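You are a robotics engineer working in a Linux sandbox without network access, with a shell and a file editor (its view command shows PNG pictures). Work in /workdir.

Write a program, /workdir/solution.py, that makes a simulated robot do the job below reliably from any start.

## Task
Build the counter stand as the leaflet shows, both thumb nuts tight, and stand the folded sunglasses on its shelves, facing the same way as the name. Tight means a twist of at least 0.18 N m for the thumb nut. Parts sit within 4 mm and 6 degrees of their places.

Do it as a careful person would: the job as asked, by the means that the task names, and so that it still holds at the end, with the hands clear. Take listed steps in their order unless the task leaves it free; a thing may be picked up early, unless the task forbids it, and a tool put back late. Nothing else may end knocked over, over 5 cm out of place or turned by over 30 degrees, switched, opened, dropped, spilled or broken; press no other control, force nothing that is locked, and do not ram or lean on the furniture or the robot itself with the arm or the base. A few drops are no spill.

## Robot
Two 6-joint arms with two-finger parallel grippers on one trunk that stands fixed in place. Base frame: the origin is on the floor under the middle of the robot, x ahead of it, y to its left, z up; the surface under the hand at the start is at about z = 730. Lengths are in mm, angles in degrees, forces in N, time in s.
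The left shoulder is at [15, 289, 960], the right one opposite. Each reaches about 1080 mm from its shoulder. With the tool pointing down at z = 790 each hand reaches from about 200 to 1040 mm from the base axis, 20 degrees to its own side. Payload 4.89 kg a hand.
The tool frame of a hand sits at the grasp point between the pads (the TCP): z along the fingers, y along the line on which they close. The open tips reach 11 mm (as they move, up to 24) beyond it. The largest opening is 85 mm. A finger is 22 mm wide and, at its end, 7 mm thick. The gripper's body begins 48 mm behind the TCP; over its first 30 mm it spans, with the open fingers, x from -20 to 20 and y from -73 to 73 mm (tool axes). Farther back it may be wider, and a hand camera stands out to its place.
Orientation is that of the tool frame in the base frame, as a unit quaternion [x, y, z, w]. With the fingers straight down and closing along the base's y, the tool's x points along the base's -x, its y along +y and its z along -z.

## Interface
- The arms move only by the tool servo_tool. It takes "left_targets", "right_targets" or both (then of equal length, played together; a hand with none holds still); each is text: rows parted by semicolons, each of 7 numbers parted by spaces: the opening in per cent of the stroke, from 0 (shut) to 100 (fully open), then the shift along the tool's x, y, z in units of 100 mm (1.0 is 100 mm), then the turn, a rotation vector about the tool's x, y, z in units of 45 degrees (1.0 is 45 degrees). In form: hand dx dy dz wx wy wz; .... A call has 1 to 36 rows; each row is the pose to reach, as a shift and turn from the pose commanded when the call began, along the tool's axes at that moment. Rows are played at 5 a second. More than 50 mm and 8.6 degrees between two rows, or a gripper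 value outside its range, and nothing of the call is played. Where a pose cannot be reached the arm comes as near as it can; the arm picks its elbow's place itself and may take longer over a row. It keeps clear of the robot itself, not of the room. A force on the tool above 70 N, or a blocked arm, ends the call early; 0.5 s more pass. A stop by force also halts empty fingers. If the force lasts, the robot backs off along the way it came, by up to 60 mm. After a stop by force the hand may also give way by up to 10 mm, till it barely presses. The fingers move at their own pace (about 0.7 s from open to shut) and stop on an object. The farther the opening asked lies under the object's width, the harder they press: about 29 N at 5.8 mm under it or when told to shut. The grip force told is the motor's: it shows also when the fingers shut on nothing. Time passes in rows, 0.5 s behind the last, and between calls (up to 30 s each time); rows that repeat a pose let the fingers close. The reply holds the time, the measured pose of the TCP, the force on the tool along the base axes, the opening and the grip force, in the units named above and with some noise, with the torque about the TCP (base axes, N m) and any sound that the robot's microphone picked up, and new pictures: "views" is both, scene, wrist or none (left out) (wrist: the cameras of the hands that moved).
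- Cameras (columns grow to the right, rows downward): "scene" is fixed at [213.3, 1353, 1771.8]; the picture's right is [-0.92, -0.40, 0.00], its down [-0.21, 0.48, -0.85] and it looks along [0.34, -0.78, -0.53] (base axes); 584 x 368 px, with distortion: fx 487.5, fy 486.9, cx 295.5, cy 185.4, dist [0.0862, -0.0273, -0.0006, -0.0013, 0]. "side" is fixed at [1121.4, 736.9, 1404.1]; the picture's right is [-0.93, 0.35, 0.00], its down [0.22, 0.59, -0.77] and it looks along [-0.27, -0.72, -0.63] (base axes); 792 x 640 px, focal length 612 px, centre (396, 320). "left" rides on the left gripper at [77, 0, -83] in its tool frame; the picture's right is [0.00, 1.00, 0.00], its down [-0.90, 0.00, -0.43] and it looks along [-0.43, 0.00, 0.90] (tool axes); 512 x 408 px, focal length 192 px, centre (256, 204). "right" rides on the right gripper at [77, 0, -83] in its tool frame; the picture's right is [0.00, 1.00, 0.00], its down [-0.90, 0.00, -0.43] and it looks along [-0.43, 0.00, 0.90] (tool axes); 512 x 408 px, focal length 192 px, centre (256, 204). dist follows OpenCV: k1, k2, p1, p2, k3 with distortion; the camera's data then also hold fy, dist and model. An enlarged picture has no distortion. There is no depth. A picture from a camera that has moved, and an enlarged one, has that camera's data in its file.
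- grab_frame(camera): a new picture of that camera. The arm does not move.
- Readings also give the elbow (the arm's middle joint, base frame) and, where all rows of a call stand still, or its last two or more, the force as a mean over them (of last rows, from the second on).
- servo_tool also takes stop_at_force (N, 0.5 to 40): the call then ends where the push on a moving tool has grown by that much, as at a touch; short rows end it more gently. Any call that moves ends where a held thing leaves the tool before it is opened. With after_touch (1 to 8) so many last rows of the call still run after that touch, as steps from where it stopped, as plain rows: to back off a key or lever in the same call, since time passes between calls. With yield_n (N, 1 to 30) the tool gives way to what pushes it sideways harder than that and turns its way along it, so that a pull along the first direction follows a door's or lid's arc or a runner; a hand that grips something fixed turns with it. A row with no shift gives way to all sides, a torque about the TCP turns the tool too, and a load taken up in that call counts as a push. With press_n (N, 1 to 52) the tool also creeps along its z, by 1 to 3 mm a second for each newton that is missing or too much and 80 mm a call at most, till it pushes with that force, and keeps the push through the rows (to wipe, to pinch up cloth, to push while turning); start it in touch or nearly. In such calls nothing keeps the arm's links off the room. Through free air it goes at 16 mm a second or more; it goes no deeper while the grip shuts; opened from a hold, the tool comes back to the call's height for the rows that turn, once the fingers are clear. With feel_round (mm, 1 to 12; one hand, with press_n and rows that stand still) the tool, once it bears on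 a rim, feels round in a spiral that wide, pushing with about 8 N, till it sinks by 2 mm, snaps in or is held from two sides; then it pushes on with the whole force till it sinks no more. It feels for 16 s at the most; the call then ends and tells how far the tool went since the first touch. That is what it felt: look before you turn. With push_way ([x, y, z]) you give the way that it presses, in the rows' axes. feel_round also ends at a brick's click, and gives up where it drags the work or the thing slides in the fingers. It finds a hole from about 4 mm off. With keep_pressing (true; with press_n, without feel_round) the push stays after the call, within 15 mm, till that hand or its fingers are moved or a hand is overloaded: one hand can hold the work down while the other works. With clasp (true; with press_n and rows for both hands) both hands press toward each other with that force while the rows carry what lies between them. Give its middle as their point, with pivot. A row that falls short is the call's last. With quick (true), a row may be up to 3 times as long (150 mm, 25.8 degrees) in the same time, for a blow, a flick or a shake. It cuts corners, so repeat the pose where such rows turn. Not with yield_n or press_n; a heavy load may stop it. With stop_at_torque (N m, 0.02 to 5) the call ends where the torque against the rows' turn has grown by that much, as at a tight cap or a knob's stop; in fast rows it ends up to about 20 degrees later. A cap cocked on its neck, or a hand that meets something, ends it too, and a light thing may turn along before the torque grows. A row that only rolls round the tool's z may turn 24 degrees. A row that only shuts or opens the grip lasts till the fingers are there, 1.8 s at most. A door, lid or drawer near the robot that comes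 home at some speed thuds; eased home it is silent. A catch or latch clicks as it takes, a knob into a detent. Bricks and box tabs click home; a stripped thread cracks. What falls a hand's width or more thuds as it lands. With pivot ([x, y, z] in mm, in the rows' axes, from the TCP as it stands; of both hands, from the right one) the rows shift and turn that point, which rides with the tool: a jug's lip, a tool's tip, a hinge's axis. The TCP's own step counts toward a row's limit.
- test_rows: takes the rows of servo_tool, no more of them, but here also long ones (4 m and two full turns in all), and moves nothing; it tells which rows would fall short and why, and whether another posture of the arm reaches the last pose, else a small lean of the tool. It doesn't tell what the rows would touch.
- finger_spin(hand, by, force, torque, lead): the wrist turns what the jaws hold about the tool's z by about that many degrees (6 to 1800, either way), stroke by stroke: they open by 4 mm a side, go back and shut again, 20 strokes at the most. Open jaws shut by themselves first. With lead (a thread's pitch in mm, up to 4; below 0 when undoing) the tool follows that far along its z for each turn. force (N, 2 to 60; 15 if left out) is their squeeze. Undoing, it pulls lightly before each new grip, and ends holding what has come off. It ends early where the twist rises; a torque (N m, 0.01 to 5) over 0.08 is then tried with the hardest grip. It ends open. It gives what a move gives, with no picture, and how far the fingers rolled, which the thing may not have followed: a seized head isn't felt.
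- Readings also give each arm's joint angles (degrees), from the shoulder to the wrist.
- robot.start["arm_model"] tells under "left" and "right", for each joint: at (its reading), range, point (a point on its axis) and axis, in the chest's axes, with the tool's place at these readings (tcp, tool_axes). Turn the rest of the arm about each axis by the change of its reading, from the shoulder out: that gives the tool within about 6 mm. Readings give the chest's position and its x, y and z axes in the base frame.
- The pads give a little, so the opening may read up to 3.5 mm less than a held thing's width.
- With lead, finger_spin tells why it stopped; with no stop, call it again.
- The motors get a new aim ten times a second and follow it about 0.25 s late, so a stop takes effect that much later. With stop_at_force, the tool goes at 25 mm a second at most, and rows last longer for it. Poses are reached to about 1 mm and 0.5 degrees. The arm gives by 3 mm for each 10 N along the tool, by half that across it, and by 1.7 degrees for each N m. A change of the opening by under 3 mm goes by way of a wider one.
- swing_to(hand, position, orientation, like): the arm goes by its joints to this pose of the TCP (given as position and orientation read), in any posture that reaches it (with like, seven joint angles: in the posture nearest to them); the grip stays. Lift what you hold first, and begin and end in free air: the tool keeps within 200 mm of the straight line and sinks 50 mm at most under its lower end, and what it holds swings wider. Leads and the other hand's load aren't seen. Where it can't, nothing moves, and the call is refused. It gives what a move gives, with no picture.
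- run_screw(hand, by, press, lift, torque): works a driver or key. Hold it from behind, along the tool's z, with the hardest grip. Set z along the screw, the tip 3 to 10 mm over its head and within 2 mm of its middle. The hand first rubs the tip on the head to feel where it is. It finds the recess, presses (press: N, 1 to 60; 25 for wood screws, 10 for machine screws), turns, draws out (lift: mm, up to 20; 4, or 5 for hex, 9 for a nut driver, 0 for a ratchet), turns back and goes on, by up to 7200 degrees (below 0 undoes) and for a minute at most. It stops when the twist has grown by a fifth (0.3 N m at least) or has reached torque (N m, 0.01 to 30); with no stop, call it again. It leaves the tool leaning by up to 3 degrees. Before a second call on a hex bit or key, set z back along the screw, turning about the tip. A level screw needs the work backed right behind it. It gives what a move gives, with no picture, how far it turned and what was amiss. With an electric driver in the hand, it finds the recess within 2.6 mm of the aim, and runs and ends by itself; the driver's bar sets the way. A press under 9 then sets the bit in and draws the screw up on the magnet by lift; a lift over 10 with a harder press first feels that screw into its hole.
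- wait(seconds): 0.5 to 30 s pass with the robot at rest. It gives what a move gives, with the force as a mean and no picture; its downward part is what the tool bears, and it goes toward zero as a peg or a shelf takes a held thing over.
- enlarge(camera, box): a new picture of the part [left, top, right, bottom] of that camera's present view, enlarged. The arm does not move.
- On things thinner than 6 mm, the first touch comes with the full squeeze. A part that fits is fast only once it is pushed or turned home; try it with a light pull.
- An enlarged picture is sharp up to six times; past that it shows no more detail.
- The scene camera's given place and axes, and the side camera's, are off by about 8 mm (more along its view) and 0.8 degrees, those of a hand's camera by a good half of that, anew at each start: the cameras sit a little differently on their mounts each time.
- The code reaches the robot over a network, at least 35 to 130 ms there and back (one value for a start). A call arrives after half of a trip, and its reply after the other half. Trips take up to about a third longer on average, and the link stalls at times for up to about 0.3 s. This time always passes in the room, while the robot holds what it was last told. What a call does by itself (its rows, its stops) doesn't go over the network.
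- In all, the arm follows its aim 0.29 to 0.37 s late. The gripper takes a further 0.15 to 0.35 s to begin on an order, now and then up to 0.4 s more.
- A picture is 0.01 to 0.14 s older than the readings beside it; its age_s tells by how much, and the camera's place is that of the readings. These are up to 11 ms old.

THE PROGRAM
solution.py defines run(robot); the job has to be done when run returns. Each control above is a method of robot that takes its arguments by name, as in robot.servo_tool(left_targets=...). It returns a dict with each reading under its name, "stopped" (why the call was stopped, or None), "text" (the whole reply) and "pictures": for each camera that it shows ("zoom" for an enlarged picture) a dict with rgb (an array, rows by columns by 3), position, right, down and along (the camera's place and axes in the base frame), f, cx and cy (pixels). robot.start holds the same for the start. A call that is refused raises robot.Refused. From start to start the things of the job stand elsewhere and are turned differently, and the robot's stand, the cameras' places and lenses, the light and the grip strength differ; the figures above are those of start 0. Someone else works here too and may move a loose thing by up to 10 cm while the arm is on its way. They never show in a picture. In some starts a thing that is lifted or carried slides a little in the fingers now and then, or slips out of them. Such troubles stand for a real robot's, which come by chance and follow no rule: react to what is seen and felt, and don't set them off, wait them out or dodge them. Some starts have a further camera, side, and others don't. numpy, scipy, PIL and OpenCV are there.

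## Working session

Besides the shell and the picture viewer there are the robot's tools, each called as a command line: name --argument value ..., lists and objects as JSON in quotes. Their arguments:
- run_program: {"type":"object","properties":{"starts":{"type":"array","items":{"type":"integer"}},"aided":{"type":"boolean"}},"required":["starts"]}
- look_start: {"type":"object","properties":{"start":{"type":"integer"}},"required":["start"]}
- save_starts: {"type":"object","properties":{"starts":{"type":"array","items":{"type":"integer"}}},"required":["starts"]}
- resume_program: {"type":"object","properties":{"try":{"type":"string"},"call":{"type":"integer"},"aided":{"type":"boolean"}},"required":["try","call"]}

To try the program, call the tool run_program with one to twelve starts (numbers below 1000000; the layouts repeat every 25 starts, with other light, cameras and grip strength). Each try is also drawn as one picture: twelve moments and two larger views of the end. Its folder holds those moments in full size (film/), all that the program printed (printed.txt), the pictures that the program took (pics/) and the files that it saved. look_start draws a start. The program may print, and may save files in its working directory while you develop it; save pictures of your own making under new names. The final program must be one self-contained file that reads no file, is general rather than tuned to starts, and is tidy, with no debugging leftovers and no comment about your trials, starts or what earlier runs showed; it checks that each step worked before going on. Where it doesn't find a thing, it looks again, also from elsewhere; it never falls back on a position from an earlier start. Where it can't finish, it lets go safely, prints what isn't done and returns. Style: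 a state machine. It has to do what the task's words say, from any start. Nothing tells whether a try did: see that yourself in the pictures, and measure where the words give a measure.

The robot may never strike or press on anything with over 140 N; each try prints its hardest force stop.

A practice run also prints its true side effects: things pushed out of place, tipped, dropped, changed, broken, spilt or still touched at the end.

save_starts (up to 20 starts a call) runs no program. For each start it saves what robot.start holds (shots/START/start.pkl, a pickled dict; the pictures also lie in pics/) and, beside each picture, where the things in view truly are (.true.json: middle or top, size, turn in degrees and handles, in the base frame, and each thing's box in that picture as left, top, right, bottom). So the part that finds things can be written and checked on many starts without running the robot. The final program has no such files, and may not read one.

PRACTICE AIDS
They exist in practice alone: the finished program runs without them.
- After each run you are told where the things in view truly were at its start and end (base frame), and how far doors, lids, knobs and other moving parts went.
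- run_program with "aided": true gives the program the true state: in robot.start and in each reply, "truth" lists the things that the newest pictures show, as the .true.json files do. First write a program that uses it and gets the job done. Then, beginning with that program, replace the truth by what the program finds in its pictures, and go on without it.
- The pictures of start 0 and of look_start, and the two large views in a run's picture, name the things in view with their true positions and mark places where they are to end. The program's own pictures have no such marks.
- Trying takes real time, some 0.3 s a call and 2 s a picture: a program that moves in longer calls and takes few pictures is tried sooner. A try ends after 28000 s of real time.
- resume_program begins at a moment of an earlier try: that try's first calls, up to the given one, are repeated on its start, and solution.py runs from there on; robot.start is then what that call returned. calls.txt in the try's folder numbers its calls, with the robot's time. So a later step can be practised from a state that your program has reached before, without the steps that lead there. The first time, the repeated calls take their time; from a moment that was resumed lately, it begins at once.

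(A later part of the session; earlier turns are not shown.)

run_program --starts '[450,451,452,453,454,455,456,457,458,459,460,461]' --aided false

```text
start 450: the program ran to its end; ended at 979 s after 581 calls; force stops 0; side effects: none; picture: runs/035_start450/film.png
truly, at the start (base frame, mm): concrete foot middle [832.0, -104.0, 748.0], turned 71.0 degrees; short maple post middle [733.0, 236.0, 787.0], turned -86.0 degrees; small shelf middle [760.0, -460.0, 740.0], turned 105.0 degrees; sample sunglasses middle [639.0, -13.0, 752.0], turned -98.0 degrees; long maple post middle [740.0, 146.0, 814.0], turned -86.0 degrees; small shelf middle [949.0, -441.0, 740.0], turned -92.0 degrees; sample sunglasses middle [677.0, -167.0, 751.0], turned -90.0 degrees; grooved upright middle [808.0, 241.0, 825.0], turned -86.0 degrees; grooved upright middle [815.0, 152.0, 825.0], turned 94.0 degrees; mirror panel middle [890.0, 202.0, 801.0], turned -86.0 degrees; name board middle [1116.0, -389.0, 746.0], turned -117.0 degrees; thumb nut middle [637.0, -238.0, 738.0], turned -61.0 degrees; thumb nut middle [654.0, -422.0, 738.0], turned -154.0 degrees; white sample sunglasses right temple middle [691.0, -171.0, 756.0], turned to 87.6 degrees (shut 88.0, open 0.0); white sample sunglasses left temple middle [686.0, -163.0, 756.0], turned to 88.0 degrees (shut 88.0, open 0.0); orange sample sunglasses left temple middle [648.0, -11.0, 757.0], turned to 88.0 degrees (shut 88.0, open 0.0)
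truly, at the end (base frame, mm): concrete foot middle [832.0, -104.0, 748.0], turned 71.0 degrees; short maple post middle [810.0, -189.0, 789.0], turned 161.0 degrees; small shelf middle [831.0, -196.0, 818.0], turned 71.0 degrees; sample sunglasses middle [850.0, -203.0, 835.0], turned 71.0 degrees; long maple post middle [868.0, -23.0, 816.0], turned -109.0 degrees; small shelf middle [889.0, -30.0, 873.0], turned 71.0 degrees; sample sunglasses middle [908.0, -38.0, 889.0], turned 72.0 degrees; grooved upright middle [807.0, -30.0, 827.0], turned -109.0 degrees; grooved upright middle [767.0, -147.0, 827.0], turned 71.0 degrees; mirror panel middle [786.0, -89.0, 831.0], turned -109.0 degrees; name board middle [786.0, -88.0, 920.0], turned 71.0 degrees; thumb nut middle [870.0, -23.0, 891.0], turned -38.0 degrees; thumb nut middle [812.0, -190.0, 836.0], turned -112.0 degrees
truly, parts that move: white sample sunglasses right temple turns from 88 (shut) to 0 (open) degrees: 87.6 at the start, 87.6 to 88 on the way, 87.6 at the end; white sample sunglasses left temple turns from 88 (shut) to 0 (open) degrees: 88 at the start, 88 to 88 on the way, 88 at the end; orange sample sunglasses left temple turns from 88 (shut) to 0 (open) degrees: 88 at the start, 88 to 88 on the way, 88 at the end; orange sample sunglasses right temple turns from 88 (shut) to 0 (open) degrees: 87.6 at the start, 87.6 to 88 on the way, 87.6 at the end
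The stand is built and the sunglasses stand on it.

start 451: the program ran to its end; ended at 1298 s after 702 calls; force stops 0; side effects: none; picture: runs/035_start451/film.png
truly, at the start (base frame, mm): concrete foot middle [877.0, -65.0, 748.0], turned 96.0 degrees; short maple post middle [796.0, 369.0, 787.0], turned -79.0 degrees; small shelf middle [752.0, -398.0, 740.0], turned -131.0 degrees; sample sunglasses middle [643.0, 37.0, 752.0], turned -86.0 degrees; long maple post middle [813.0, 281.0, 814.0], turned -79.0 degrees; small shelf middle [946.0, -379.0, 740.0], turned 67.0 degrees; sample sunglasses middle [686.0, -95.0, 751.0], turned -87.0 degrees; grooved upright middle [870.0, 383.0, 825.0], turned -79.0 degrees; grooved upright middle [886.0, 295.0, 825.0], turned 101.0 degrees; mirror panel middle [955.0, 353.0, 801.0], turned -79.0 degrees; name board middle [1092.0, -254.0, 746.0], turned -130.0 degrees; thumb nut middle [750.0, 61.0, 738.0], turned -53.0 degrees; thumb nut middle [703.0, -214.0, 738.0], turned -103.0 degrees; white sample sunglasses right temple middle [700.0, -99.0, 756.0], turned to 87.6 degrees (shut 88.0, open 0.0); white sample sunglasses left temple middle [694.0, -91.0, 756.0], turned to 88.0 degrees (shut 88.0, open 0.0); orange sample sunglasses right temple middle [658.0, 35.0, 757.0], turned to 87.6 degrees (shut 88.0, open 0.0)
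truly, at the end (base frame, mm): concrete foot middle [877.0, -65.0, 748.0], turned 96.0 degrees; short maple post middle [893.0, -151.0, 789.0], turned 6.0 degrees; small shelf middle [897.0, 27.0, 873.0], turned 98.0 degrees; sample sunglasses middle [936.0, -149.0, 835.0], turned 97.0 degrees; long maple post middle [875.0, 24.0, 816.0], turned -174.0 degrees; small shelf middle [915.0, -149.0, 818.0], turned 96.0 degrees; sample sunglasses middle [918.0, 28.0, 889.0], turned 97.0 degrees; grooved upright middle [823.0, -8.0, 827.0], turned -84.0 degrees; grooved upright middle [836.0, -132.0, 827.0], turned 96.0 degrees; mirror panel middle [829.0, -70.0, 831.0], turned -84.0 degrees; name board middle [830.0, -69.0, 920.0], turned 96.0 degrees; thumb nut middle [895.0, -151.0, 836.0], turned 57.0 degrees; thumb nut middle [877.0, 24.0, 891.0], turned -23.0 degrees
truly, parts that move: white sample sunglasses right temple turns from 88 (shut) to 0 (open) degrees: 87.6 at the start, 87.6 to 88 on the way, 87.6 at the end; white sample sunglasses left temple turns from 88 (shut) to 0 (open) degrees: 88 at the start, 88 to 88 on the way, 88 at the end; orange sample sunglasses right temple turns from 88 (shut) to 0 (open) degrees: 87.6 at the start, 87.6 to 88 on the way, 87.6 at the end; orange sample sunglasses left temple turns from 88 (shut) to 0 (open) degrees: 88 at the start, 88 to 88 on the way, 88 at the end
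take: the shelf is no longer between the fingers
mount: the shelf slipped out of the hand
put_down: the board slipped out of the hand
mount: the board slipped out of the hand
The stand is built and the sunglasses stand on it.

start 452: the program ran to its end; ended at 953 s after 565 calls; force stops 0; side effects: none; picture: runs/035_start452/film.png
truly, at the start (base frame, mm): concrete foot middle [830.0, -75.0, 748.0], turned 107.0 degrees; short maple post middle [677.0, 256.0, 787.0], turned -66.0 degrees; small shelf middle [757.0, -516.0, 740.0], turned -43.0 degrees; sample sunglasses middle [631.0, -69.0, 752.0], turned -88.0 degrees; long maple post middle [713.0, 173.0, 814.0], turned -66.0 degrees; small shelf middle [897.0, -380.0, 740.0], turned -89.0 degrees; sample sunglasses middle [669.0, -244.0, 751.0], turned -84.0 degrees; grooved upright middle [746.0, 286.0, 825.0], turned -66.0 degrees; grooved upright middle [782.0, 203.0, 825.0], turned 114.0 degrees; mirror panel middle [836.0, 276.0, 801.0], turned -66.0 degrees; name board middle [1067.0, -334.0, 746.0], turned -157.0 degrees; thumb nut middle [816.0, -345.0, 738.0], turned 69.0 degrees; thumb nut middle [729.0, -334.0, 738.0], turned 173.0 degrees; white sample sunglasses left temple middle [678.0, -239.0, 756.0], turned to 88.0 degrees (shut 88.0, open 0.0); white sample sunglasses right temple middle [684.0, -247.0, 756.0], turned to 87.6 degrees (shut 88.0, open 0.0); orange sample sunglasses right temple middle [645.0, -72.0, 757.0], turned to 87.6 degrees (shut 88.0, open 0.0)
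truly, at the end (base frame, mm): concrete foot middle [830.0, -75.0, 748.0], turned 107.0 degrees; short maple post middle [862.0, -158.0, 789.0], turned -163.0 degrees; small shelf middle [882.0, -151.0, 818.0], turned 107.0 degrees; sample sunglasses middle [904.0, -145.0, 835.0], turned 109.0 degrees; long maple post middle [812.0, 11.0, 816.0], turned 107.0 degrees; small shelf middle [833.0, 18.0, 873.0], turned 107.0 degrees; sample sunglasses middle [852.0, 24.0, 889.0], turned 108.0 degrees; grooved upright middle [802.0, -149.0, 827.0], turned 107.0 degrees; grooved upright middle [766.0, -30.0, 827.0], turned -73.0 degrees; mirror panel middle [784.0, -89.0, 831.0], turned -73.0 degrees; name board middle [784.0, -89.0, 920.0], turned 107.0 degrees; thumb nut middle [863.0, -157.0, 836.0], turned 115.0 degrees; thumb nut middle [814.0, 12.0, 891.0], turned -98.0 degrees
truly, parts that move: white sample sunglasses left temple turns from 88 (shut) to 0 (open) degrees: 88 at the start, 88 to 88 on the way, 88 at the end; white sample sunglasses right temple turns from 88 (shut) to 0 (open) degrees: 87.6 at the start, 87.6 to 88 on the way, 87.6 at the end; orange sample sunglasses right temple turns from 88 (shut) to 0 (open) degrees: 87.6 at the start, 87.6 to 88 on the way, 87.6 at the end; orange sample sunglasses left temple turns from 88 (shut) to 0 (open) degrees: 88 at the start, 88 to 88 on the way, 88 at the end
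The stand is built and the sunglasses stand on it.

start 453: the program ran to its end; ended at 1077 s after 617 calls; force stops 0; side effects: none; picture: runs/035_start453/film.png
truly, at the start (base frame, mm): concrete foot middle [852.0, -107.0, 748.0], turned -90.0 degrees; short maple post middle [779.0, 290.0, 787.0], turned -95.0 degrees; small shelf middle [761.0, -425.0, 740.0], turned -175.0 degrees; sample sunglasses middle [703.0, -25.0, 752.0], turned -104.0 degrees; long maple post middle [770.0, 200.0, 814.0], turned -95.0 degrees; small shelf middle [1024.0, -129.0, 740.0], turned 39.0 degrees; sample sunglasses middle [665.0, -204.0, 751.0], turned -121.0 degrees; grooved upright middle [853.0, 283.0, 825.0], turned -95.0 degrees; grooved upright middle [845.0, 193.0, 825.0], turned 85.0 degrees; mirror panel middle [927.0, 231.0, 801.0], turned -95.0 degrees; name board middle [1049.0, -285.0, 746.0], turned 4.0 degrees; thumb nut middle [745.0, -242.0, 738.0], turned 127.0 degrees; thumb nut middle [841.0, -333.0, 738.0], turned -108.0 degrees; white sample sunglasses right temple middle [675.0, -214.0, 756.0], turned to 87.6 degrees (shut 88.0, open 0.0); white sample sunglasses left temple middle [674.0, -205.0, 756.0], turned to 88.0 degrees (shut 88.0, open 0.0); orange sample sunglasses right temple middle [716.0, -33.0, 757.0], turned to 87.6 degrees (shut 88.0, open 0.0)
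truly, at the end (base frame, mm): concrete foot middle [852.0, -107.0, 748.0], turned -90.0 degrees; short maple post middle [845.0, -19.0, 789.0], turned -180.0 degrees; small shelf middle [823.0, -19.0, 818.0], turned -89.0 degrees; sample sunglasses middle [802.0, -19.0, 835.0], turned -88.0 degrees; long maple post middle [845.0, -194.0, 816.0], turned 0.0 degrees; small shelf middle [823.0, -195.0, 873.0], turned -90.0 degrees; sample sunglasses middle [803.0, -195.0, 889.0], turned -89.0 degrees; grooved upright middle [900.0, -44.0, 827.0], turned -90.0 degrees; grooved upright middle [901.0, -169.0, 827.0], turned 91.0 degrees; mirror panel middle [900.0, -108.0, 831.0], turned -89.0 degrees; name board middle [901.0, -107.0, 920.0], turned -90.0 degrees; thumb nut middle [843.0, -194.0, 891.0], turned 112.0 degrees; thumb nut middle [843.0, -19.0, 836.0], turned -154.0 degrees
truly, parts that move: white sample sunglasses right temple turns from 88 (shut) to 0 (open) degrees: 87.6 at the start, 87.6 to 87.9 on the way, 87.6 at the end; white sample sunglasses left temple turns from 88 (shut) to 0 (open) degrees: 88 at the start, 88 to 88 on the way, 88 at the end; orange sample sunglasses right temple turns from 88 (shut) to 0 (open) degrees: 87.6 at the start, 87.6 to 88 on the way, 87.6 at the end; orange sample sunglasses left temple turns from 88 (shut) to 0 (open) degrees: 88 at the start, 88 to 88 on the way, 88 at the end
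The stand is built and the sunglasses stand on it.

start 454: the program ran to its end; ended at 1309 s after 732 calls; force stops 0; side effects: none; picture: runs/035_start454/film.png
truly, at the start (base frame, mm): concrete foot middle [882.0, -177.0, 748.0], turned -2.0 degrees; short maple post middle [767.0, 251.0, 787.0], turned -98.0 degrees; small shelf middle [783.0, -370.0, 740.0], turned -82.0 degrees; sample sunglasses middle [631.0, -112.0, 752.0], turned -88.0 degrees; long maple post middle [754.0, 162.0, 814.0], turned -98.0 degrees; small shelf middle [944.0, -425.0, 740.0], turned -109.0 degrees; sample sunglasses middle [683.0, -198.0, 751.0], turned -89.0 degrees; grooved upright middle [841.0, 241.0, 825.0], turned -98.0 degrees; grooved upright middle [829.0, 151.0, 825.0], turned 82.0 degrees; mirror panel middle [913.0, 185.0, 801.0], turned -98.0 degrees; name board middle [1100.0, -356.0, 746.0], turned 126.0 degrees; thumb nut middle [707.0, -498.0, 738.0], turned -26.0 degrees; thumb nut middle [663.0, -327.0, 738.0], turned -103.0 degrees; white sample sunglasses right temple middle [698.0, -202.0, 756.0], turned to 87.6 degrees (shut 88.0, open 0.0); white sample sunglasses left temple middle [692.0, -194.0, 756.0], turned to 88.0 degrees (shut 88.0, open 0.0); orange sample sunglasses right temple middle [646.0, -115.0, 757.0], turned to 87.6 degrees (shut 88.0, open 0.0)
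truly, at the end (base frame, mm): concrete foot middle [882.0, -177.0, 748.0], turned -2.0 degrees; short maple post middle [794.0, -181.0, 789.0], turned -92.0 degrees; small shelf middle [793.0, -203.0, 818.0], turned -2.0 degrees; sample sunglasses middle [793.0, -224.0, 835.0], turned -1.0 degrees; long maple post middle [969.0, -188.0, 816.0], turned -92.0 degrees; small shelf middle [968.0, -210.0, 873.0], turned -3.0 degrees; sample sunglasses middle [967.0, -230.0, 889.0], turned -3.0 degrees; grooved upright middle [822.0, -127.0, 827.0], turned -2.0 degrees; grooved upright middle [946.0, -131.0, 827.0], turned 178.0 degrees; mirror panel middle [883.0, -130.0, 831.0], turned -2.0 degrees; name board middle [883.0, -129.0, 920.0], turned -2.0 degrees; thumb nut middle [969.0, -190.0, 891.0], turned 53.0 degrees; thumb nut middle [794.0, -182.0, 836.0], turned -105.0 degrees
truly, parts that move: white sample sunglasses right temple turns from 88 (shut) to 0 (open) degrees: 87.6 at the start, 87.6 to 88 on the way, 87.6 at the end; white sample sunglasses left temple turns from 88 (shut) to 0 (open) degrees: 88 at the start, 88 to 88 on the way, 88 at the end; orange sample sunglasses right temple turns from 88 (shut) to 0 (open) degrees: 87.6 at the start, 87.6 to 87.9 on the way, 87.6 at the end; orange sample sunglasses left temple turns from 88 (shut) to 0 (open) degrees: 88 at the start, 88 to 88 on the way, 88 at the end
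The stand is built and the sunglasses stand on it.

start 455: the program ran to its end; ended at 1000 s after 604 calls; force stops 0; side effects: none; picture: runs/035_start455/film.png
truly, at the start (base frame, mm): concrete foot middle [851.0, -104.0, 748.0], turned -91.0 degrees; short maple post middle [755.0, 228.0, 787.0], turned -88.0 degrees; small shelf middle [775.0, -359.0, 740.0], turned -8.0 degrees; sample sunglasses middle [637.0, -70.0, 752.0], turned -77.0 degrees; long maple post middle [759.0, 138.0, 814.0], turned -88.0 degrees; small shelf middle [1060.0, -248.0, 740.0], turned -176.0 degrees; sample sunglasses middle [660.0, -223.0, 751.0], turned -114.0 degrees; grooved upright middle [830.0, 232.0, 825.0], turned -88.0 degrees; grooved upright middle [834.0, 142.0, 825.0], turned 92.0 degrees; mirror panel middle [910.0, 190.0, 801.0], turned -88.0 degrees; name board middle [1041.0, -467.0, 746.0], turned -68.0 degrees; thumb nut middle [651.0, -468.0, 738.0], turned 11.0 degrees; thumb nut middle [746.0, -159.0, 738.0], turned 174.0 degrees; white sample sunglasses right temple middle [671.0, -233.0, 756.0], turned to 87.6 degrees (shut 88.0, open 0.0); white sample sunglasses left temple middle [670.0, -223.0, 756.0], turned to 88.0 degrees (shut 88.0, open 0.0); orange sample sunglasses right temple middle [651.0, -70.0, 757.0], turned to 87.6 degrees (shut 88.0, open 0.0)
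truly, at the end (base frame, mm): concrete foot middle [851.0, -104.0, 748.0], turned -91.0 degrees; short maple post middle [846.0, -16.0, 789.0], turned -91.0 degrees; small shelf middle [825.0, -15.0, 818.0], turned -91.0 degrees; sample sunglasses middle [803.0, -14.0, 835.0], turned -90.0 degrees; long maple post middle [842.0, -191.0, 816.0], turned -1.0 degrees; small shelf middle [820.0, -190.0, 873.0], turned -91.0 degrees; sample sunglasses middle [799.0, -190.0, 889.0], turned -90.0 degrees; grooved upright middle [901.0, -43.0, 827.0], turned -91.0 degrees; grooved upright middle [898.0, -167.0, 827.0], turned 89.0 degrees; mirror panel middle [899.0, -105.0, 831.0], turned -91.0 degrees; name board middle [899.0, -104.0, 920.0], turned -91.0 degrees; thumb nut middle [845.0, -16.0, 836.0], turned 146.0 degrees; thumb nut middle [840.0, -190.0, 891.0], turned 180.0 degrees
truly, parts that move: white sample sunglasses right temple turns from 88 (shut) to 0 (open) degrees: 87.6 at the start, 87.6 to 88 on the way, 87.6 at the end; white sample sunglasses left temple turns from 88 (shut) to 0 (open) degrees: 88 at the start, 88 to 88 on the way, 88 at the end; orange sample sunglasses right temple turns from 88 (shut) to 0 (open) degrees: 87.6 at the start, 87.6 to 88 on the way, 87.6 at the end; orange sample sunglasses left temple turns from 88 (shut) to 0 (open) degrees: 88 at the start, 88 to 88 on the way, 88 at the end
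The stand is built and the sunglasses stand on it.

start 456: the program ran to its end; ended at 989 s after 593 calls; force stops 0; side effects: none; picture: runs/035_start456/film.png
truly, at the start (base frame, mm): concrete foot middle [882.0, -125.0, 748.0], turned -100.0 degrees; short maple post middle [677.0, 276.0, 787.0], turned -93.0 degrees; small shelf middle [774.0, -444.0, 740.0], turned -76.0 degrees; sample sunglasses middle [724.0, 43.0, 752.0], turned -61.0 degrees; long maple post middle [673.0, 186.0, 814.0], turned -93.0 degrees; small shelf middle [897.0, -429.0, 740.0], turned -94.0 degrees; sample sunglasses middle [731.0, -262.0, 751.0], turned -97.0 degrees; grooved upright middle [752.0, 273.0, 825.0], turned -93.0 degrees; grooved upright middle [748.0, 183.0, 825.0], turned 87.0 degrees; mirror panel middle [828.0, 224.0, 801.0], turned -93.0 degrees; name board middle [1038.0, -437.0, 746.0], turned -9.0 degrees; thumb nut middle [733.0, -147.0, 738.0], turned -175.0 degrees; thumb nut middle [642.0, -173.0, 738.0], turned 157.0 degrees; orange sample sunglasses left temple middle [730.0, 50.0, 757.0], turned to 88.0 degrees (shut 88.0, open 0.0); orange sample sunglasses right temple middle [738.0, 46.0, 757.0], turned to 87.6 degrees (shut 88.0, open 0.0); drilled block middle [747.0, 228.0, 743.0], turned -93.0 degrees
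truly, at the end (base frame, mm): concrete foot middle [882.0, -125.0, 748.0], turned -100.0 degrees; short maple post middle [890.0, -37.0, 789.0], turned -100.0 degrees; small shelf middle [868.0, -33.0, 818.0], turned -100.0 degrees; sample sunglasses middle [848.0, -29.0, 835.0], turned -99.0 degrees; long maple post middle [860.0, -210.0, 816.0], turned -100.0 degrees; small shelf middle [838.0, -206.0, 873.0], turned -100.0 degrees; sample sunglasses middle [819.0, -202.0, 889.0], turned -99.0 degrees; grooved upright middle [940.0, -72.0, 827.0], turned -100.0 degrees; grooved upright middle [919.0, -194.0, 827.0], turned 81.0 degrees; mirror panel middle [929.0, -132.0, 831.0], turned -100.0 degrees; name board middle [928.0, -133.0, 920.0], turned -100.0 degrees; thumb nut middle [858.0, -209.0, 891.0], turned -77.0 degrees; thumb nut middle [888.0, -37.0, 836.0], turned -177.0 degrees
truly, parts that move: orange sample sunglasses left temple turns from 88 (shut) to 0 (open) degrees: 88 at the start, 88 to 88 on the way, 88 at the end; orange sample sunglasses right temple turns from 88 (shut) to 0 (open) degrees: 87.6 at the start, 87.6 to 88 on the way, 87.6 at the end; white sample sunglasses left temple turns from 88 (shut) to 0 (open) degrees: 88 at the start, 88 to 88 on the way, 88 at the end; white sample sunglasses right temple turns from 88 (shut) to 0 (open) degrees: 87.6 at the start, 87.6 to 87.9 on the way, 87.6 at the end
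The stand is built and the sunglasses stand on it.

start 457: the program ran to its end; ended at 1179 s after 681 calls; force stops 0; side effects: none; picture: runs/035_start457/film.png
truly, at the start (base frame, mm): concrete foot middle [839.0, -2.0, 748.0], turned -94.0 degrees; short maple post middle [807.0, 344.0, 787.0], turned -76.0 degrees; small shelf middle [739.0, -355.0, 740.0], turned 112.0 degrees; sample sunglasses middle [703.0, 115.0, 752.0], turned -110.0 degrees; long maple post middle [828.0, 257.0, 814.0], turned -76.0 degrees; small shelf middle [932.0, -380.0, 740.0], turned -76.0 degrees; sample sunglasses middle [663.0, -91.0, 751.0], turned -70.0 degrees; grooved upright middle [880.0, 362.0, 825.0], turned -76.0 degrees; grooved upright middle [901.0, 275.0, 825.0], turned 104.0 degrees; mirror panel middle [966.0, 337.0, 801.0], turned -76.0 degrees; name board middle [1065.0, -163.0, 746.0], turned 73.0 degrees; thumb nut middle [793.0, -212.0, 738.0], turned -115.0 degrees; thumb nut middle [740.0, -482.0, 738.0], turned -160.0 degrees; white sample sunglasses right temple middle [678.0, -90.0, 756.0], turned to 87.6 degrees (shut 88.0, open 0.0); white sample sunglasses left temple middle [670.0, -85.0, 756.0], turned to 88.0 degrees (shut 88.0, open 0.0)
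truly, at the end (base frame, mm): concrete foot middle [839.0, -2.0, 748.0], turned -94.0 degrees; short maple post middle [838.0, 87.0, 789.0], turned -94.0 degrees; small shelf middle [816.0, 88.0, 818.0], turned -94.0 degrees; sample sunglasses middle [794.0, 89.0, 835.0], turned -92.0 degrees; long maple post middle [826.0, -89.0, 816.0], turned -94.0 degrees; small shelf middle [804.0, -88.0, 873.0], turned -94.0 degrees; sample sunglasses middle [784.0, -86.0, 889.0], turned -93.0 degrees; grooved upright middle [891.0, 57.0, 827.0], turned -94.0 degrees; grooved upright middle [883.0, -67.0, 827.0], turned 87.0 degrees; mirror panel middle [886.0, -4.0, 831.0], turned -94.0 degrees; name board middle [887.0, -5.0, 920.0], turned -94.0 degrees; thumb nut middle [824.0, -89.0, 891.0], turned 179.0 degrees; thumb nut middle [836.0, 87.0, 836.0], turned -97.0 degrees
truly, parts that move: white sample sunglasses right temple turns from 88 (shut) to 0 (open) degrees: 87.6 at the start, 87.6 to 88 on the way, 87.6 at the end; white sample sunglasses left temple turns from 88 (shut) to 0 (open) degrees: 88 at the start, 88 to 88 on the way, 88 at the end; orange sample sunglasses right temple turns from 88 (shut) to 0 (open) degrees: 87.6 at the start, 87.6 to 88 on the way, 87.6 at the end; orange sample sunglasses left temple turns from 88 (shut) to 0 (open) degrees: 88 at the start, 88 to 88 on the way, 88 at the end
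take: the shelf is no longer between the fingers
mount: the nut slipped out of the hand
The stand is built and the sunglasses stand on it.

start 458: the program ran to its end; ended at 1037 s after 601 calls; force stops 0; side effects: none; picture: runs/035_start458/film.png
truly, at the start (base frame, mm): concrete foot middle [848.0, -50.0, 748.0], turned -90.0 degrees; short maple post middle [738.0, 279.0, 787.0], turned -95.0 degrees; small shelf middle [778.0, -412.0, 740.0], turned 69.0 degrees; sample sunglasses middle [706.0, 23.0, 752.0], turned -79.0 degrees; long maple post middle [730.0, 189.0, 814.0], turned -95.0 degrees; small shelf middle [944.0, -342.0, 740.0], turned 66.0 degrees; sample sunglasses middle [649.0, -166.0, 751.0], turned -110.0 degrees; grooved upright middle [812.0, 273.0, 825.0], turned -95.0 degrees; grooved upright middle [805.0, 183.0, 825.0], turned 85.0 degrees; mirror panel middle [887.0, 221.0, 801.0], turned -95.0 degrees; name board middle [1031.0, -134.0, 746.0], turned 23.0 degrees; thumb nut middle [741.0, -92.0, 738.0], turned 70.0 degrees; thumb nut middle [731.0, -259.0, 738.0], turned 134.0 degrees; drilled block middle [806.0, 228.0, 743.0], turned -95.0 degrees; white sample sunglasses right temple middle [661.0, -174.0, 756.0], turned to 87.6 degrees (shut 88.0, open 0.0); white sample sunglasses left temple middle [659.0, -165.0, 756.0], turned to 88.0 degrees (shut 88.0, open 0.0)
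truly, at the end (base frame, mm): concrete foot middle [848.0, -50.0, 748.0], turned -90.0 degrees; short maple post middle [841.0, 38.0, 789.0], turned -90.0 degrees; small shelf middle [819.0, 38.0, 818.0], turned -90.0 degrees; sample sunglasses middle [798.0, 38.0, 835.0], turned -89.0 degrees; long maple post middle [840.0, -138.0, 816.0], turned 0.0 degrees; small shelf middle [818.0, -137.0, 873.0], turned -91.0 degrees; sample sunglasses middle [798.0, -138.0, 889.0], turned -90.0 degrees; grooved upright middle [896.0, 12.0, 827.0], turned -90.0 degrees; grooved upright middle [896.0, -112.0, 827.0], turned 90.0 degrees; mirror panel middle [896.0, -49.0, 831.0], turned -90.0 degrees; name board middle [896.0, -50.0, 920.0], turned -90.0 degrees; thumb nut middle [838.0, -138.0, 891.0], turned 84.0 degrees; thumb nut middle [840.0, 38.0, 836.0], turned 167.0 degrees
truly, parts that move: white sample sunglasses right temple turns from 88 (shut) to 0 (open) degrees: 87.6 at the start, 87.6 to 88 on the way, 87.6 at the end; white sample sunglasses left temple turns from 88 (shut) to 0 (open) degrees: 88 at the start, 88 to 88 on the way, 88 at the end; orange sample sunglasses right temple turns from 88 (shut) to 0 (open) degrees: 87.6 at the start, 87.6 to 88 on the way, 87.6 at the end; orange sample sunglasses left temple turns from 88 (shut) to 0 (open) degrees: 88 at the start, 88 to 88 on the way, 88 at the end
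The stand is built and the sunglasses stand on it.

start 459: the program ran to its end; ended at 1053 s after 589 calls; force stops 0; side effects: none; picture: runs/035_start459/film.png
truly, at the start (base frame, mm): concrete foot middle [852.0, -65.0, 748.0], turned 91.0 degrees; short maple post middle [767.0, 265.0, 787.0], turned -75.0 degrees; small shelf middle [873.0, -409.0, 740.0], turned -37.0 degrees; sample sunglasses middle [710.0, 33.0, 752.0], turned -83.0 degrees; long maple post middle [790.0, 178.0, 814.0], turned -75.0 degrees; small shelf middle [1023.0, -221.0, 740.0], turned 174.0 degrees; sample sunglasses middle [686.0, -263.0, 751.0], turned -87.0 degrees; grooved upright middle [840.0, 285.0, 825.0], turned -75.0 degrees; grooved upright middle [863.0, 198.0, 825.0], turned 105.0 degrees; mirror panel middle [927.0, 261.0, 801.0], turned -75.0 degrees; name board middle [1049.0, -80.0, 746.0], turned -92.0 degrees; thumb nut middle [652.0, -428.0, 738.0], turned -132.0 degrees; thumb nut middle [744.0, -205.0, 738.0], turned 153.0 degrees; white sample sunglasses left temple middle [694.0, -259.0, 756.0], turned to 88.0 degrees (shut 88.0, open 0.0); white sample sunglasses right temple middle [700.0, -266.0, 756.0], turned to 87.6 degrees (shut 88.0, open 0.0); orange sample sunglasses right temple middle [725.0, 31.0, 757.0], turned to 87.6 degrees (shut 88.0, open 0.0)
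truly, at the end (base frame, mm): concrete foot middle [852.0, -65.0, 748.0], turned 91.0 degrees; short maple post middle [859.0, -153.0, 789.0], turned -89.0 degrees; small shelf middle [881.0, -153.0, 818.0], turned 90.0 degrees; sample sunglasses middle [902.0, -152.0, 835.0], turned 91.0 degrees; long maple post middle [858.0, 23.0, 816.0], turned -179.0 degrees; small shelf middle [881.0, 23.0, 873.0], turned 91.0 degrees; sample sunglasses middle [904.0, 21.0, 889.0], turned 91.0 degrees; grooved upright middle [803.0, -4.0, 827.0], turned -90.0 degrees; grooved upright middle [804.0, -127.0, 827.0], turned 91.0 degrees; mirror panel middle [804.0, -65.0, 831.0], turned -89.0 degrees; name board middle [804.0, -65.0, 920.0], turned 90.0 degrees; thumb nut middle [861.0, -153.0, 836.0], turned 106.0 degrees; thumb nut middle [860.0, 23.0, 891.0], turned 177.0 degrees
truly, parts that move: white sample sunglasses left temple turns from 88 (shut) to 0 (open) degrees: 88 at the start, 88 to 88 on the way, 88 at the end; white sample sunglasses right temple turns from 88 (shut) to 0 (open) degrees: 87.6 at the start, 87.6 to 88 on the way, 87.6 at the end; orange sample sunglasses right temple turns from 88 (shut) to 0 (open) degrees: 87.6 at the start, 87.6 to 88 on the way, 87.6 at the end; orange sample sunglasses left temple turns from 88 (shut) to 0 (open) degrees: 88 at the start, 88 to 88 on the way, 88 at the end
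The stand is built and the sunglasses stand on it.

start 460: the program ran to its end; ended at 1338 s after 731 calls; force stops 0; side effects: stand mirror on the floor; picture: runs/035_start460/film.png
truly, at the start (base frame, mm): concrete foot middle [811.0, -24.0, 748.0], turned -81.0 degrees; short maple post middle [756.0, 318.0, 787.0], turned -72.0 degrees; small shelf middle [981.0, -71.0, 740.0], turned 106.0 degrees; sample sunglasses middle [669.0, 80.0, 752.0], turned -77.0 degrees; long maple post middle [785.0, 232.0, 814.0], turned -72.0 degrees; small shelf middle [881.0, -360.0, 740.0], turned 148.0 degrees; sample sunglasses middle [653.0, -101.0, 751.0], turned -75.0 degrees; grooved upright middle [828.0, 341.0, 825.0], turned -72.0 degrees; grooved upright middle [856.0, 256.0, 825.0], turned 108.0 degrees; mirror panel middle [916.0, 323.0, 801.0], turned -72.0 degrees; name board middle [1038.0, -386.0, 746.0], turned -107.0 degrees; thumb nut middle [704.0, -343.0, 738.0], turned 154.0 degrees; thumb nut middle [755.0, -263.0, 738.0], turned -9.0 degrees; white sample sunglasses right temple middle [668.0, -101.0, 756.0], turned to 87.6 degrees (shut 88.0, open 0.0); white sample sunglasses left temple middle [661.0, -95.0, 756.0], turned to 88.0 degrees (shut 88.0, open 0.0); orange sample sunglasses left temple middle [676.0, 85.0, 757.0], turned to 88.0 degrees (shut 88.0, open 0.0)
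truly, at the end (base frame, mm): concrete foot middle [811.0, -24.0, 748.0], turned -81.0 degrees; short maple post middle [791.0, 61.0, 789.0], turned -81.0 degrees; small shelf middle [794.0, -116.0, 873.0], turned -82.0 degrees; sample sunglasses middle [669.0, 80.0, 752.0], turned -77.0 degrees; long maple post middle [816.0, -112.0, 816.0], turned -81.0 degrees; small shelf middle [770.0, 57.0, 818.0], turned -82.0 degrees; sample sunglasses middle [653.0, -101.0, 751.0], turned -75.0 degrees; grooved upright middle [849.0, 44.0, 827.0], turned -82.0 degrees; grooved upright middle [868.0, -79.0, 827.0], turned 98.0 degrees; mirror panel middle [-70.0, 250.0, 37.0], turned -91.0 degrees; name board middle [1038.0, -386.0, 746.0], turned -107.0 degrees; thumb nut middle [814.0, -113.0, 891.0], turned 120.0 degrees; thumb nut middle [790.0, 59.0, 836.0], turned 43.0 degrees
truly, parts that move: white sample sunglasses right temple turns from 88 (shut) to 0 (open) degrees: 87.6 at the start, 87.6 to 87.6 on the way, 87.6 at the end; white sample sunglasses left temple turns from 88 (shut) to 0 (open) degrees: 88 at the start, 88 to 88 on the way, 88 at the end; orange sample sunglasses left temple turns from 88 (shut) to 0 (open) degrees: 88 at the start, 88 to 88 on the way, 88 at the end; orange sample sunglasses right temple turns from 88 (shut) to 0 (open) degrees: 87.6 at the start, 87.6 to 87.6 on the way, 87.6 at the end
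take: the shelf slipped out of the hand
mount: the mirror slipped out of the hand
take: the fingers did not find the mirror
hand_over: the mirror slipped out of the hand
take: the mirror is no longer between the fingers
take: the fingers did not find the mirror
take: the fingers did not find the mirror
take: the fingers did not find the mirror
take: the fingers did not find the mirror
take: the fingers did not find the mirror
take: the fingers did not find the mirror
take: the fingers did not find the mirror
Not done: mirror, board, orange glasses, white glasses

start 461: the program ran to its end; ended at 1045 s after 599 calls; force stops 0; side effects: none; picture: runs/035_start461/film.png
truly, at the start (base frame, mm): concrete foot middle [812.0, -32.0, 748.0], turned -83.0 degrees; short maple post middle [687.0, 379.0, 787.0], turned -105.0 degrees; small shelf middle [849.0, -434.0, 740.0], turned 8.0 degrees; sample sunglasses middle [646.0, 100.0, 752.0], turned -93.0 degrees; long maple post middle [664.0, 292.0, 814.0], turned -105.0 degrees; small shelf middle [1049.0, -76.0, 740.0], turned -138.0 degrees; sample sunglasses middle [692.0, -139.0, 751.0], turned -100.0 degrees; grooved upright middle [760.0, 361.0, 825.0], turned -105.0 degrees; grooved upright middle [737.0, 273.0, 825.0], turned 75.0 degrees; mirror panel middle [824.0, 297.0, 801.0], turned -105.0 degrees; name board middle [984.0, -288.0, 746.0], turned 8.0 degrees; thumb nut middle [630.0, -72.0, 738.0], turned -176.0 degrees; thumb nut middle [642.0, -304.0, 738.0], turned 52.0 degrees; white sample sunglasses right temple middle [706.0, -145.0, 756.0], turned to 87.6 degrees (shut 88.0, open 0.0); white sample sunglasses left temple middle [702.0, -137.0, 756.0], turned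 to 88.0 degrees (shut 88.0, open 0.0); orange sample sunglasses left temple middle [655.0, 103.0, 757.0], turned to 88.0 degrees (shut 88.0, open 0.0)
truly, at the end (base frame, mm): concrete foot middle [812.0, -32.0, 748.0], turned -83.0 degrees; short maple post middle [794.0, 55.0, 789.0], turned -83.0 degrees; small shelf middle [773.0, 52.0, 818.0], turned -84.0 degrees; sample sunglasses middle [752.0, 50.0, 835.0], turned -83.0 degrees; long maple post middle [814.0, -120.0, 816.0], turned -83.0 degrees; small shelf middle [792.0, -123.0, 873.0], turned -83.0 degrees; sample sunglasses middle [772.0, -125.0, 889.0], turned -83.0 degrees; grooved upright middle [852.0, 35.0, 827.0], turned -83.0 degrees; grooved upright middle [867.0, -88.0, 827.0], turned 97.0 degrees; mirror panel middle [859.0, -26.0, 831.0], turned -83.0 degrees; name board middle [860.0, -27.0, 920.0], turned -84.0 degrees; thumb nut middle [793.0, 54.0, 836.0], turned -153.0 degrees; thumb nut middle [812.0, -120.0, 891.0], turned 73.0 degrees
truly, parts that move: white sample sunglasses right temple turns from 88 (shut) to 0 (open) degrees: 87.6 at the start, 87.6 to 88 on the way, 87.6 at the end; white sample sunglasses left temple turns from 88 (shut) to 0 (open) degrees: 88 at the start, 88 to 88 on the way, 88 at the end; orange sample sunglasses left temple turns from 88 (shut) to 0 (open) degrees: 88 at the start, 88 to 88 on the way, 88 at the end; orange sample sunglasses right temple turns from 88 (shut) to 0 (open) degrees: 87.6 at the start, 87.6 to 88 on the way, 87.6 at the end
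The stand is built and the sunglasses stand on it.
```

View /workdir/runs/035_start460/film.png

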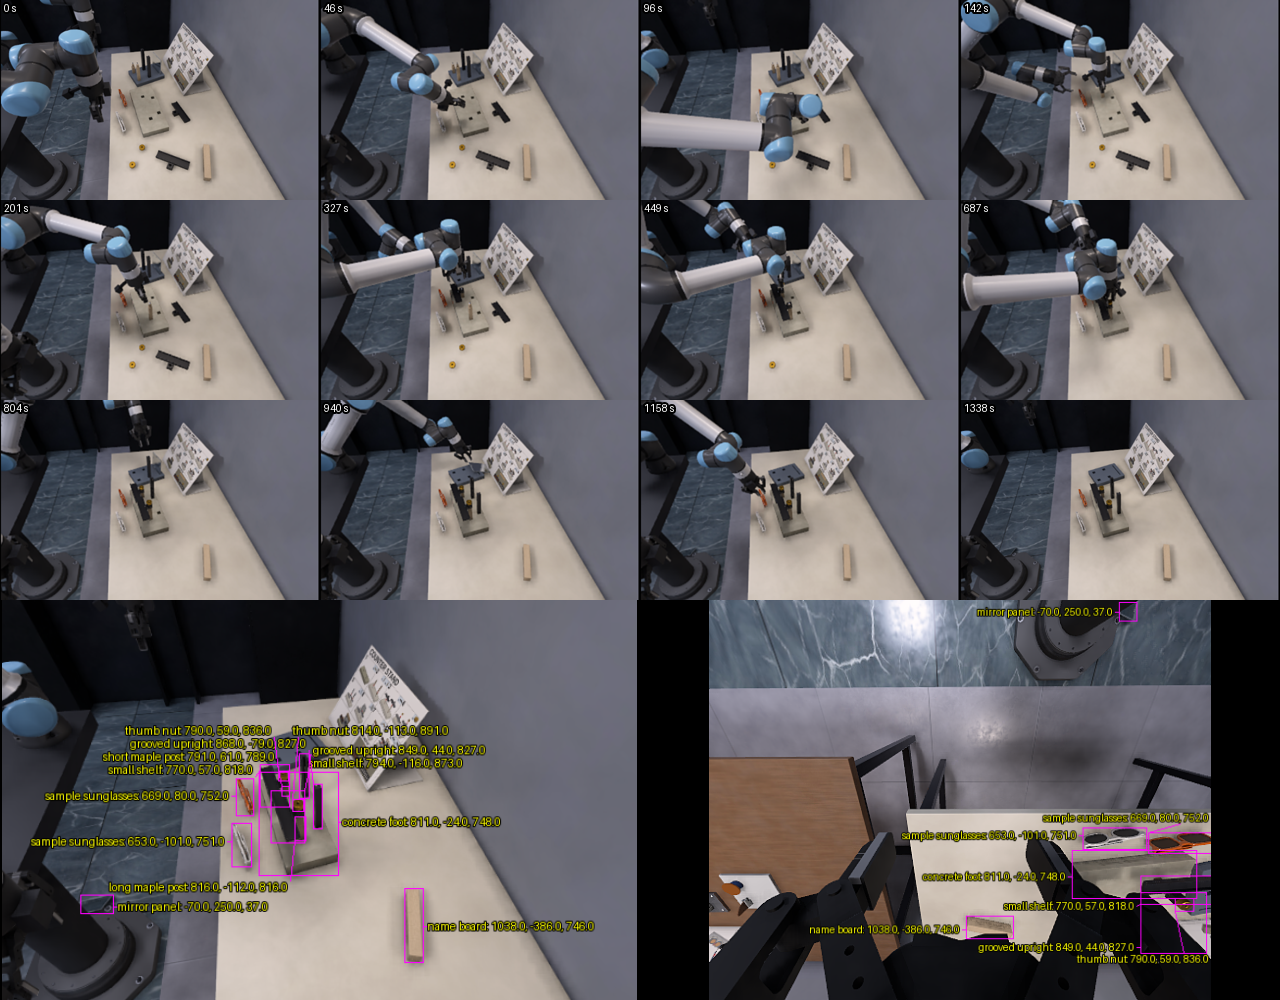

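```bash
cd /workdir; cat runs/035_start460/printed.txt; ls runs/035_start460 runs/035_start460/film; ls runs/035_start460/pics | wc -l; ls runs/035_start460/pics | tail -5; cut -c1-150 runs/035_start460/calls.txt | sed -n '470,740p' | awk '{print substr($0,1,110)}' | grep -n enlarge | head -100; cat dev/pm.py
```

```text
take: the shelf slipped out of the hand
mount: the mirror slipped out of the hand
take: the fingers did not find the mirror
hand_over: the mirror slipped out of the hand
take: the mirror is no longer between the fingers
take: the fingers did not find the mirror
take: the fingers did not find the mirror
take: the fingers did not find the mirror
take: the fingers did not find the mirror
take: the fingers did not find the mirror
take: the fingers did not find the mirror
take: the fingers did not find the mirror
Not done: mirror, board, orange glasses, white glasses
runs/035_start460:
calls.txt
film
film.png
pics
printed.txt
solution.py

runs/035_start460/film:
00_0s.png
01_46s.png
02_96s.png
03_142s.png
04_201s.png
05_327s.png
06_449s.png
07_687s.png
08_804s.png
09_940s.png
10_1158s.png
11_1338s.png
258
773_zoom.png
780_zoom.json
780_zoom.png
787_zoom.json
787_zoom.png
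4:473 825.1 s enlarge
5:474 825.2 s enlarge
15:484 838.6 s enlarge
16:485 838.6 s enlarge
21:490 849.9 s enlarge
28:497 859.0 s enlarge
37:506 877.9 s enlarge
41:510 887.6 s enlarge
45:514 901.4 s enlarge
49:518 911.4 s enlarge
53:522 933.9 s enlarge
60:529 943.0 s enlarge
67:536 963.1 s enlarge
73:542 971.1 s enlarge
79:548 985.9 s enlarge
82:551 989.8 s enlarge
87:556 1003.2 s enlarge
90:559 1007.4 s enlarge
94:563 1015.5 s enlarge
97:566 1019.6 s enlarge
104:573 1038.9 s enlarge
108:577 1046.7 s enlarge
112:581 1060.1 s enlarge
116:585 1067.9 s enlarge
120:589 1082.4 s enlarge
123:592 1085.3 s enlarge
126:595 1088.8 s enlarge
129:598 1091.7 s enlarge
133:602 1100.3 s enlarge
136:605 1104.2 s enlarge
139:608 1107.7 s enlarge
142:611 1110.6 s enlarge
146:615 1130.9 s enlarge
150:619 1138.7 s enlarge
154:623 1152.5 s enlarge
161:630 1161.5 s enlarge
167:636 1174.8 s enlarge
174:643 1183.9 s enlarge
180:649 1195.4 s enlarge
183:652 1199.4 s enlarge
190:659 1208.3 s enlarge
197:666 1223.1 s enlarge
204:673 1232.2 s enlarge
211:680 1246.9 s enlarge
218:687 1255.8 s enlarge
225:694 1272.1 s enlarge
231:700 1280.0 s enlarge
238:707 1295.2 s enlarge
244:713 1303.1 s enlarge
251:720 1317.7 s enlarge
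258:727 1326.8 s enlarge
import sys,cv2,numpy as np,json
run=sys.argv[1]; ims=[]; k=float(sys.argv[3]) if len(sys.argv)>3 else .6; cols=int(sys.argv[4]) if len(sys.argv)>4 else 4
for n in eval(sys.argv[2]):
    im=cv2.imread(f'/workdir/runs/{run}/pics/{n:03d}_zoom.png'); im=cv2.resize(im,(int(512*k),int(408*k))); im=(255*(im/255.)**.7).astype(np.uint8); cv2.putText(im,str(n),(3,14),0,.5,(0,255,255)); ims.append(im)
    j=json.load(open(f'/workdir/runs/{run}/pics/{n:03d}_zoom.json')); print(n,np.round(j['position']),np.round(j['along'],2),np.round(j['right'],2))
ims+=[0*ims[0]]*(-len(ims)%cols)
cv2.imwrite('/tmp/m.png',np.vstack([np.hstack(ims[i:i+cols]) for i in range(0,len(ims),cols)]))
```

```bash
cd /workdir && L=$(ls runs/035_start460/pics | grep zoom.png | cut -d_ -f1 | sed 's/^0*//' | tail -51 | tr '\n' ','); echo $L; python3 dev/pm.py 035_start460 "[$L][:24]" 0.62 4 >/tmp/o.txt; cat /tmp/o.txt; sed -n '486,575p' runs/035_start460/calls.txt | cut -c1-100 | paste - - - | column -t | cut -c1-200
```

```text
524,525,535,536,542,549,558,562,567,571,575,583,590,596,602,606,611,614,618,621,628,633,637,641,645,648,651,654,659,662,665,668,672,676,680,688,694,701,707,710,717,725,732,739,746,753,759,767,773,780,787,
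524 [ 869.  -98. 1064.] [ 0.01 -0.08 -1.  ] [-0.99 -0.15 -0.  ]
525 [ 432.  -78. 1047.] [ 0.93  0.15 -0.33] [-0.33  0.71 -0.62]
535 [ 863.  -54. 1093.] [ 0.01 -0.09 -1.  ] [-0.99 -0.15  0.  ]
536 [ 432.  -78. 1047.] [ 0.93  0.15 -0.33] [-0.33  0.71 -0.62]
542 [861. 473. 973.] [ 0.27 -0.78 -0.57] [0.95 0.32 0.  ]
549 [885. 436. 898.] [ 0.23 -0.79 -0.56] [ 0.95  0.32 -0.06]
558 [ 806.  260. 1100.] [ 0.27 -0.42 -0.87] [0.96 0.11 0.25]
562 [ 836.   72. 1098.] [-0.01  0.4  -0.92] [-0.47 -0.81 -0.34]
567 [790. 476. 911.] [ 0.68 -0.56 -0.47] [0.64 0.77 0.  ]
571 [743. 183. 962.] [ 0.44  0.64 -0.63] [-0.49 -0.42 -0.77]
575 [803. 473. 934.] [ 0.38 -0.49 -0.78] [ 0.89 -0.01  0.45]
583 [840. 466. 859.] [ 0.39 -0.49 -0.78] [ 0.89 -0.    0.45]
590 [797. 320. 943.] [ 0.42  0.37 -0.83] [-0.89  0.01 -0.45]
596 [837. 309. 867.] [ 0.42  0.37 -0.83] [-0.89  0.   -0.45]
602 [ 658. -303. 1214.] [ 0.33  0.64 -0.69] [0.12 0.7  0.71]
606 [ 595.  -40. 1152.] [ 0.63 -0.53 -0.56] [0.64 0.77 0.  ]
611 [ 519. -179. 1151.] [ 0.46  0.79 -0.4 ] [-0.86  0.5   0.  ]
614 [ 779.  213. 1037.] [-0.61 -0.39 -0.69] [-0.44 -0.55  0.71]
618 [ 390. -134. 1188.] [ 0.77  0.45 -0.44] [-0.14  0.81  0.58]
621 [ 761.  240. 1047.] [-0.45 -0.55 -0.7 ] [-0.45 -0.54  0.71]
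628 [ 568.   79. 1100.] [ 0.46 -0.19 -0.87] [-0.06  0.97 -0.24]
633 [ 603. -103. 1098.] [ 0.37  0.33 -0.87] [-0.28  0.93  0.24]
637 [459. 104. 944.] [ 0.47 -0.52 -0.71] [ 0.32  0.85 -0.41]
641 [ 460. -154.  940.] [ 0.47  0.52 -0.72] [-0.32  0.86  0.41]bash: column: command not found
```

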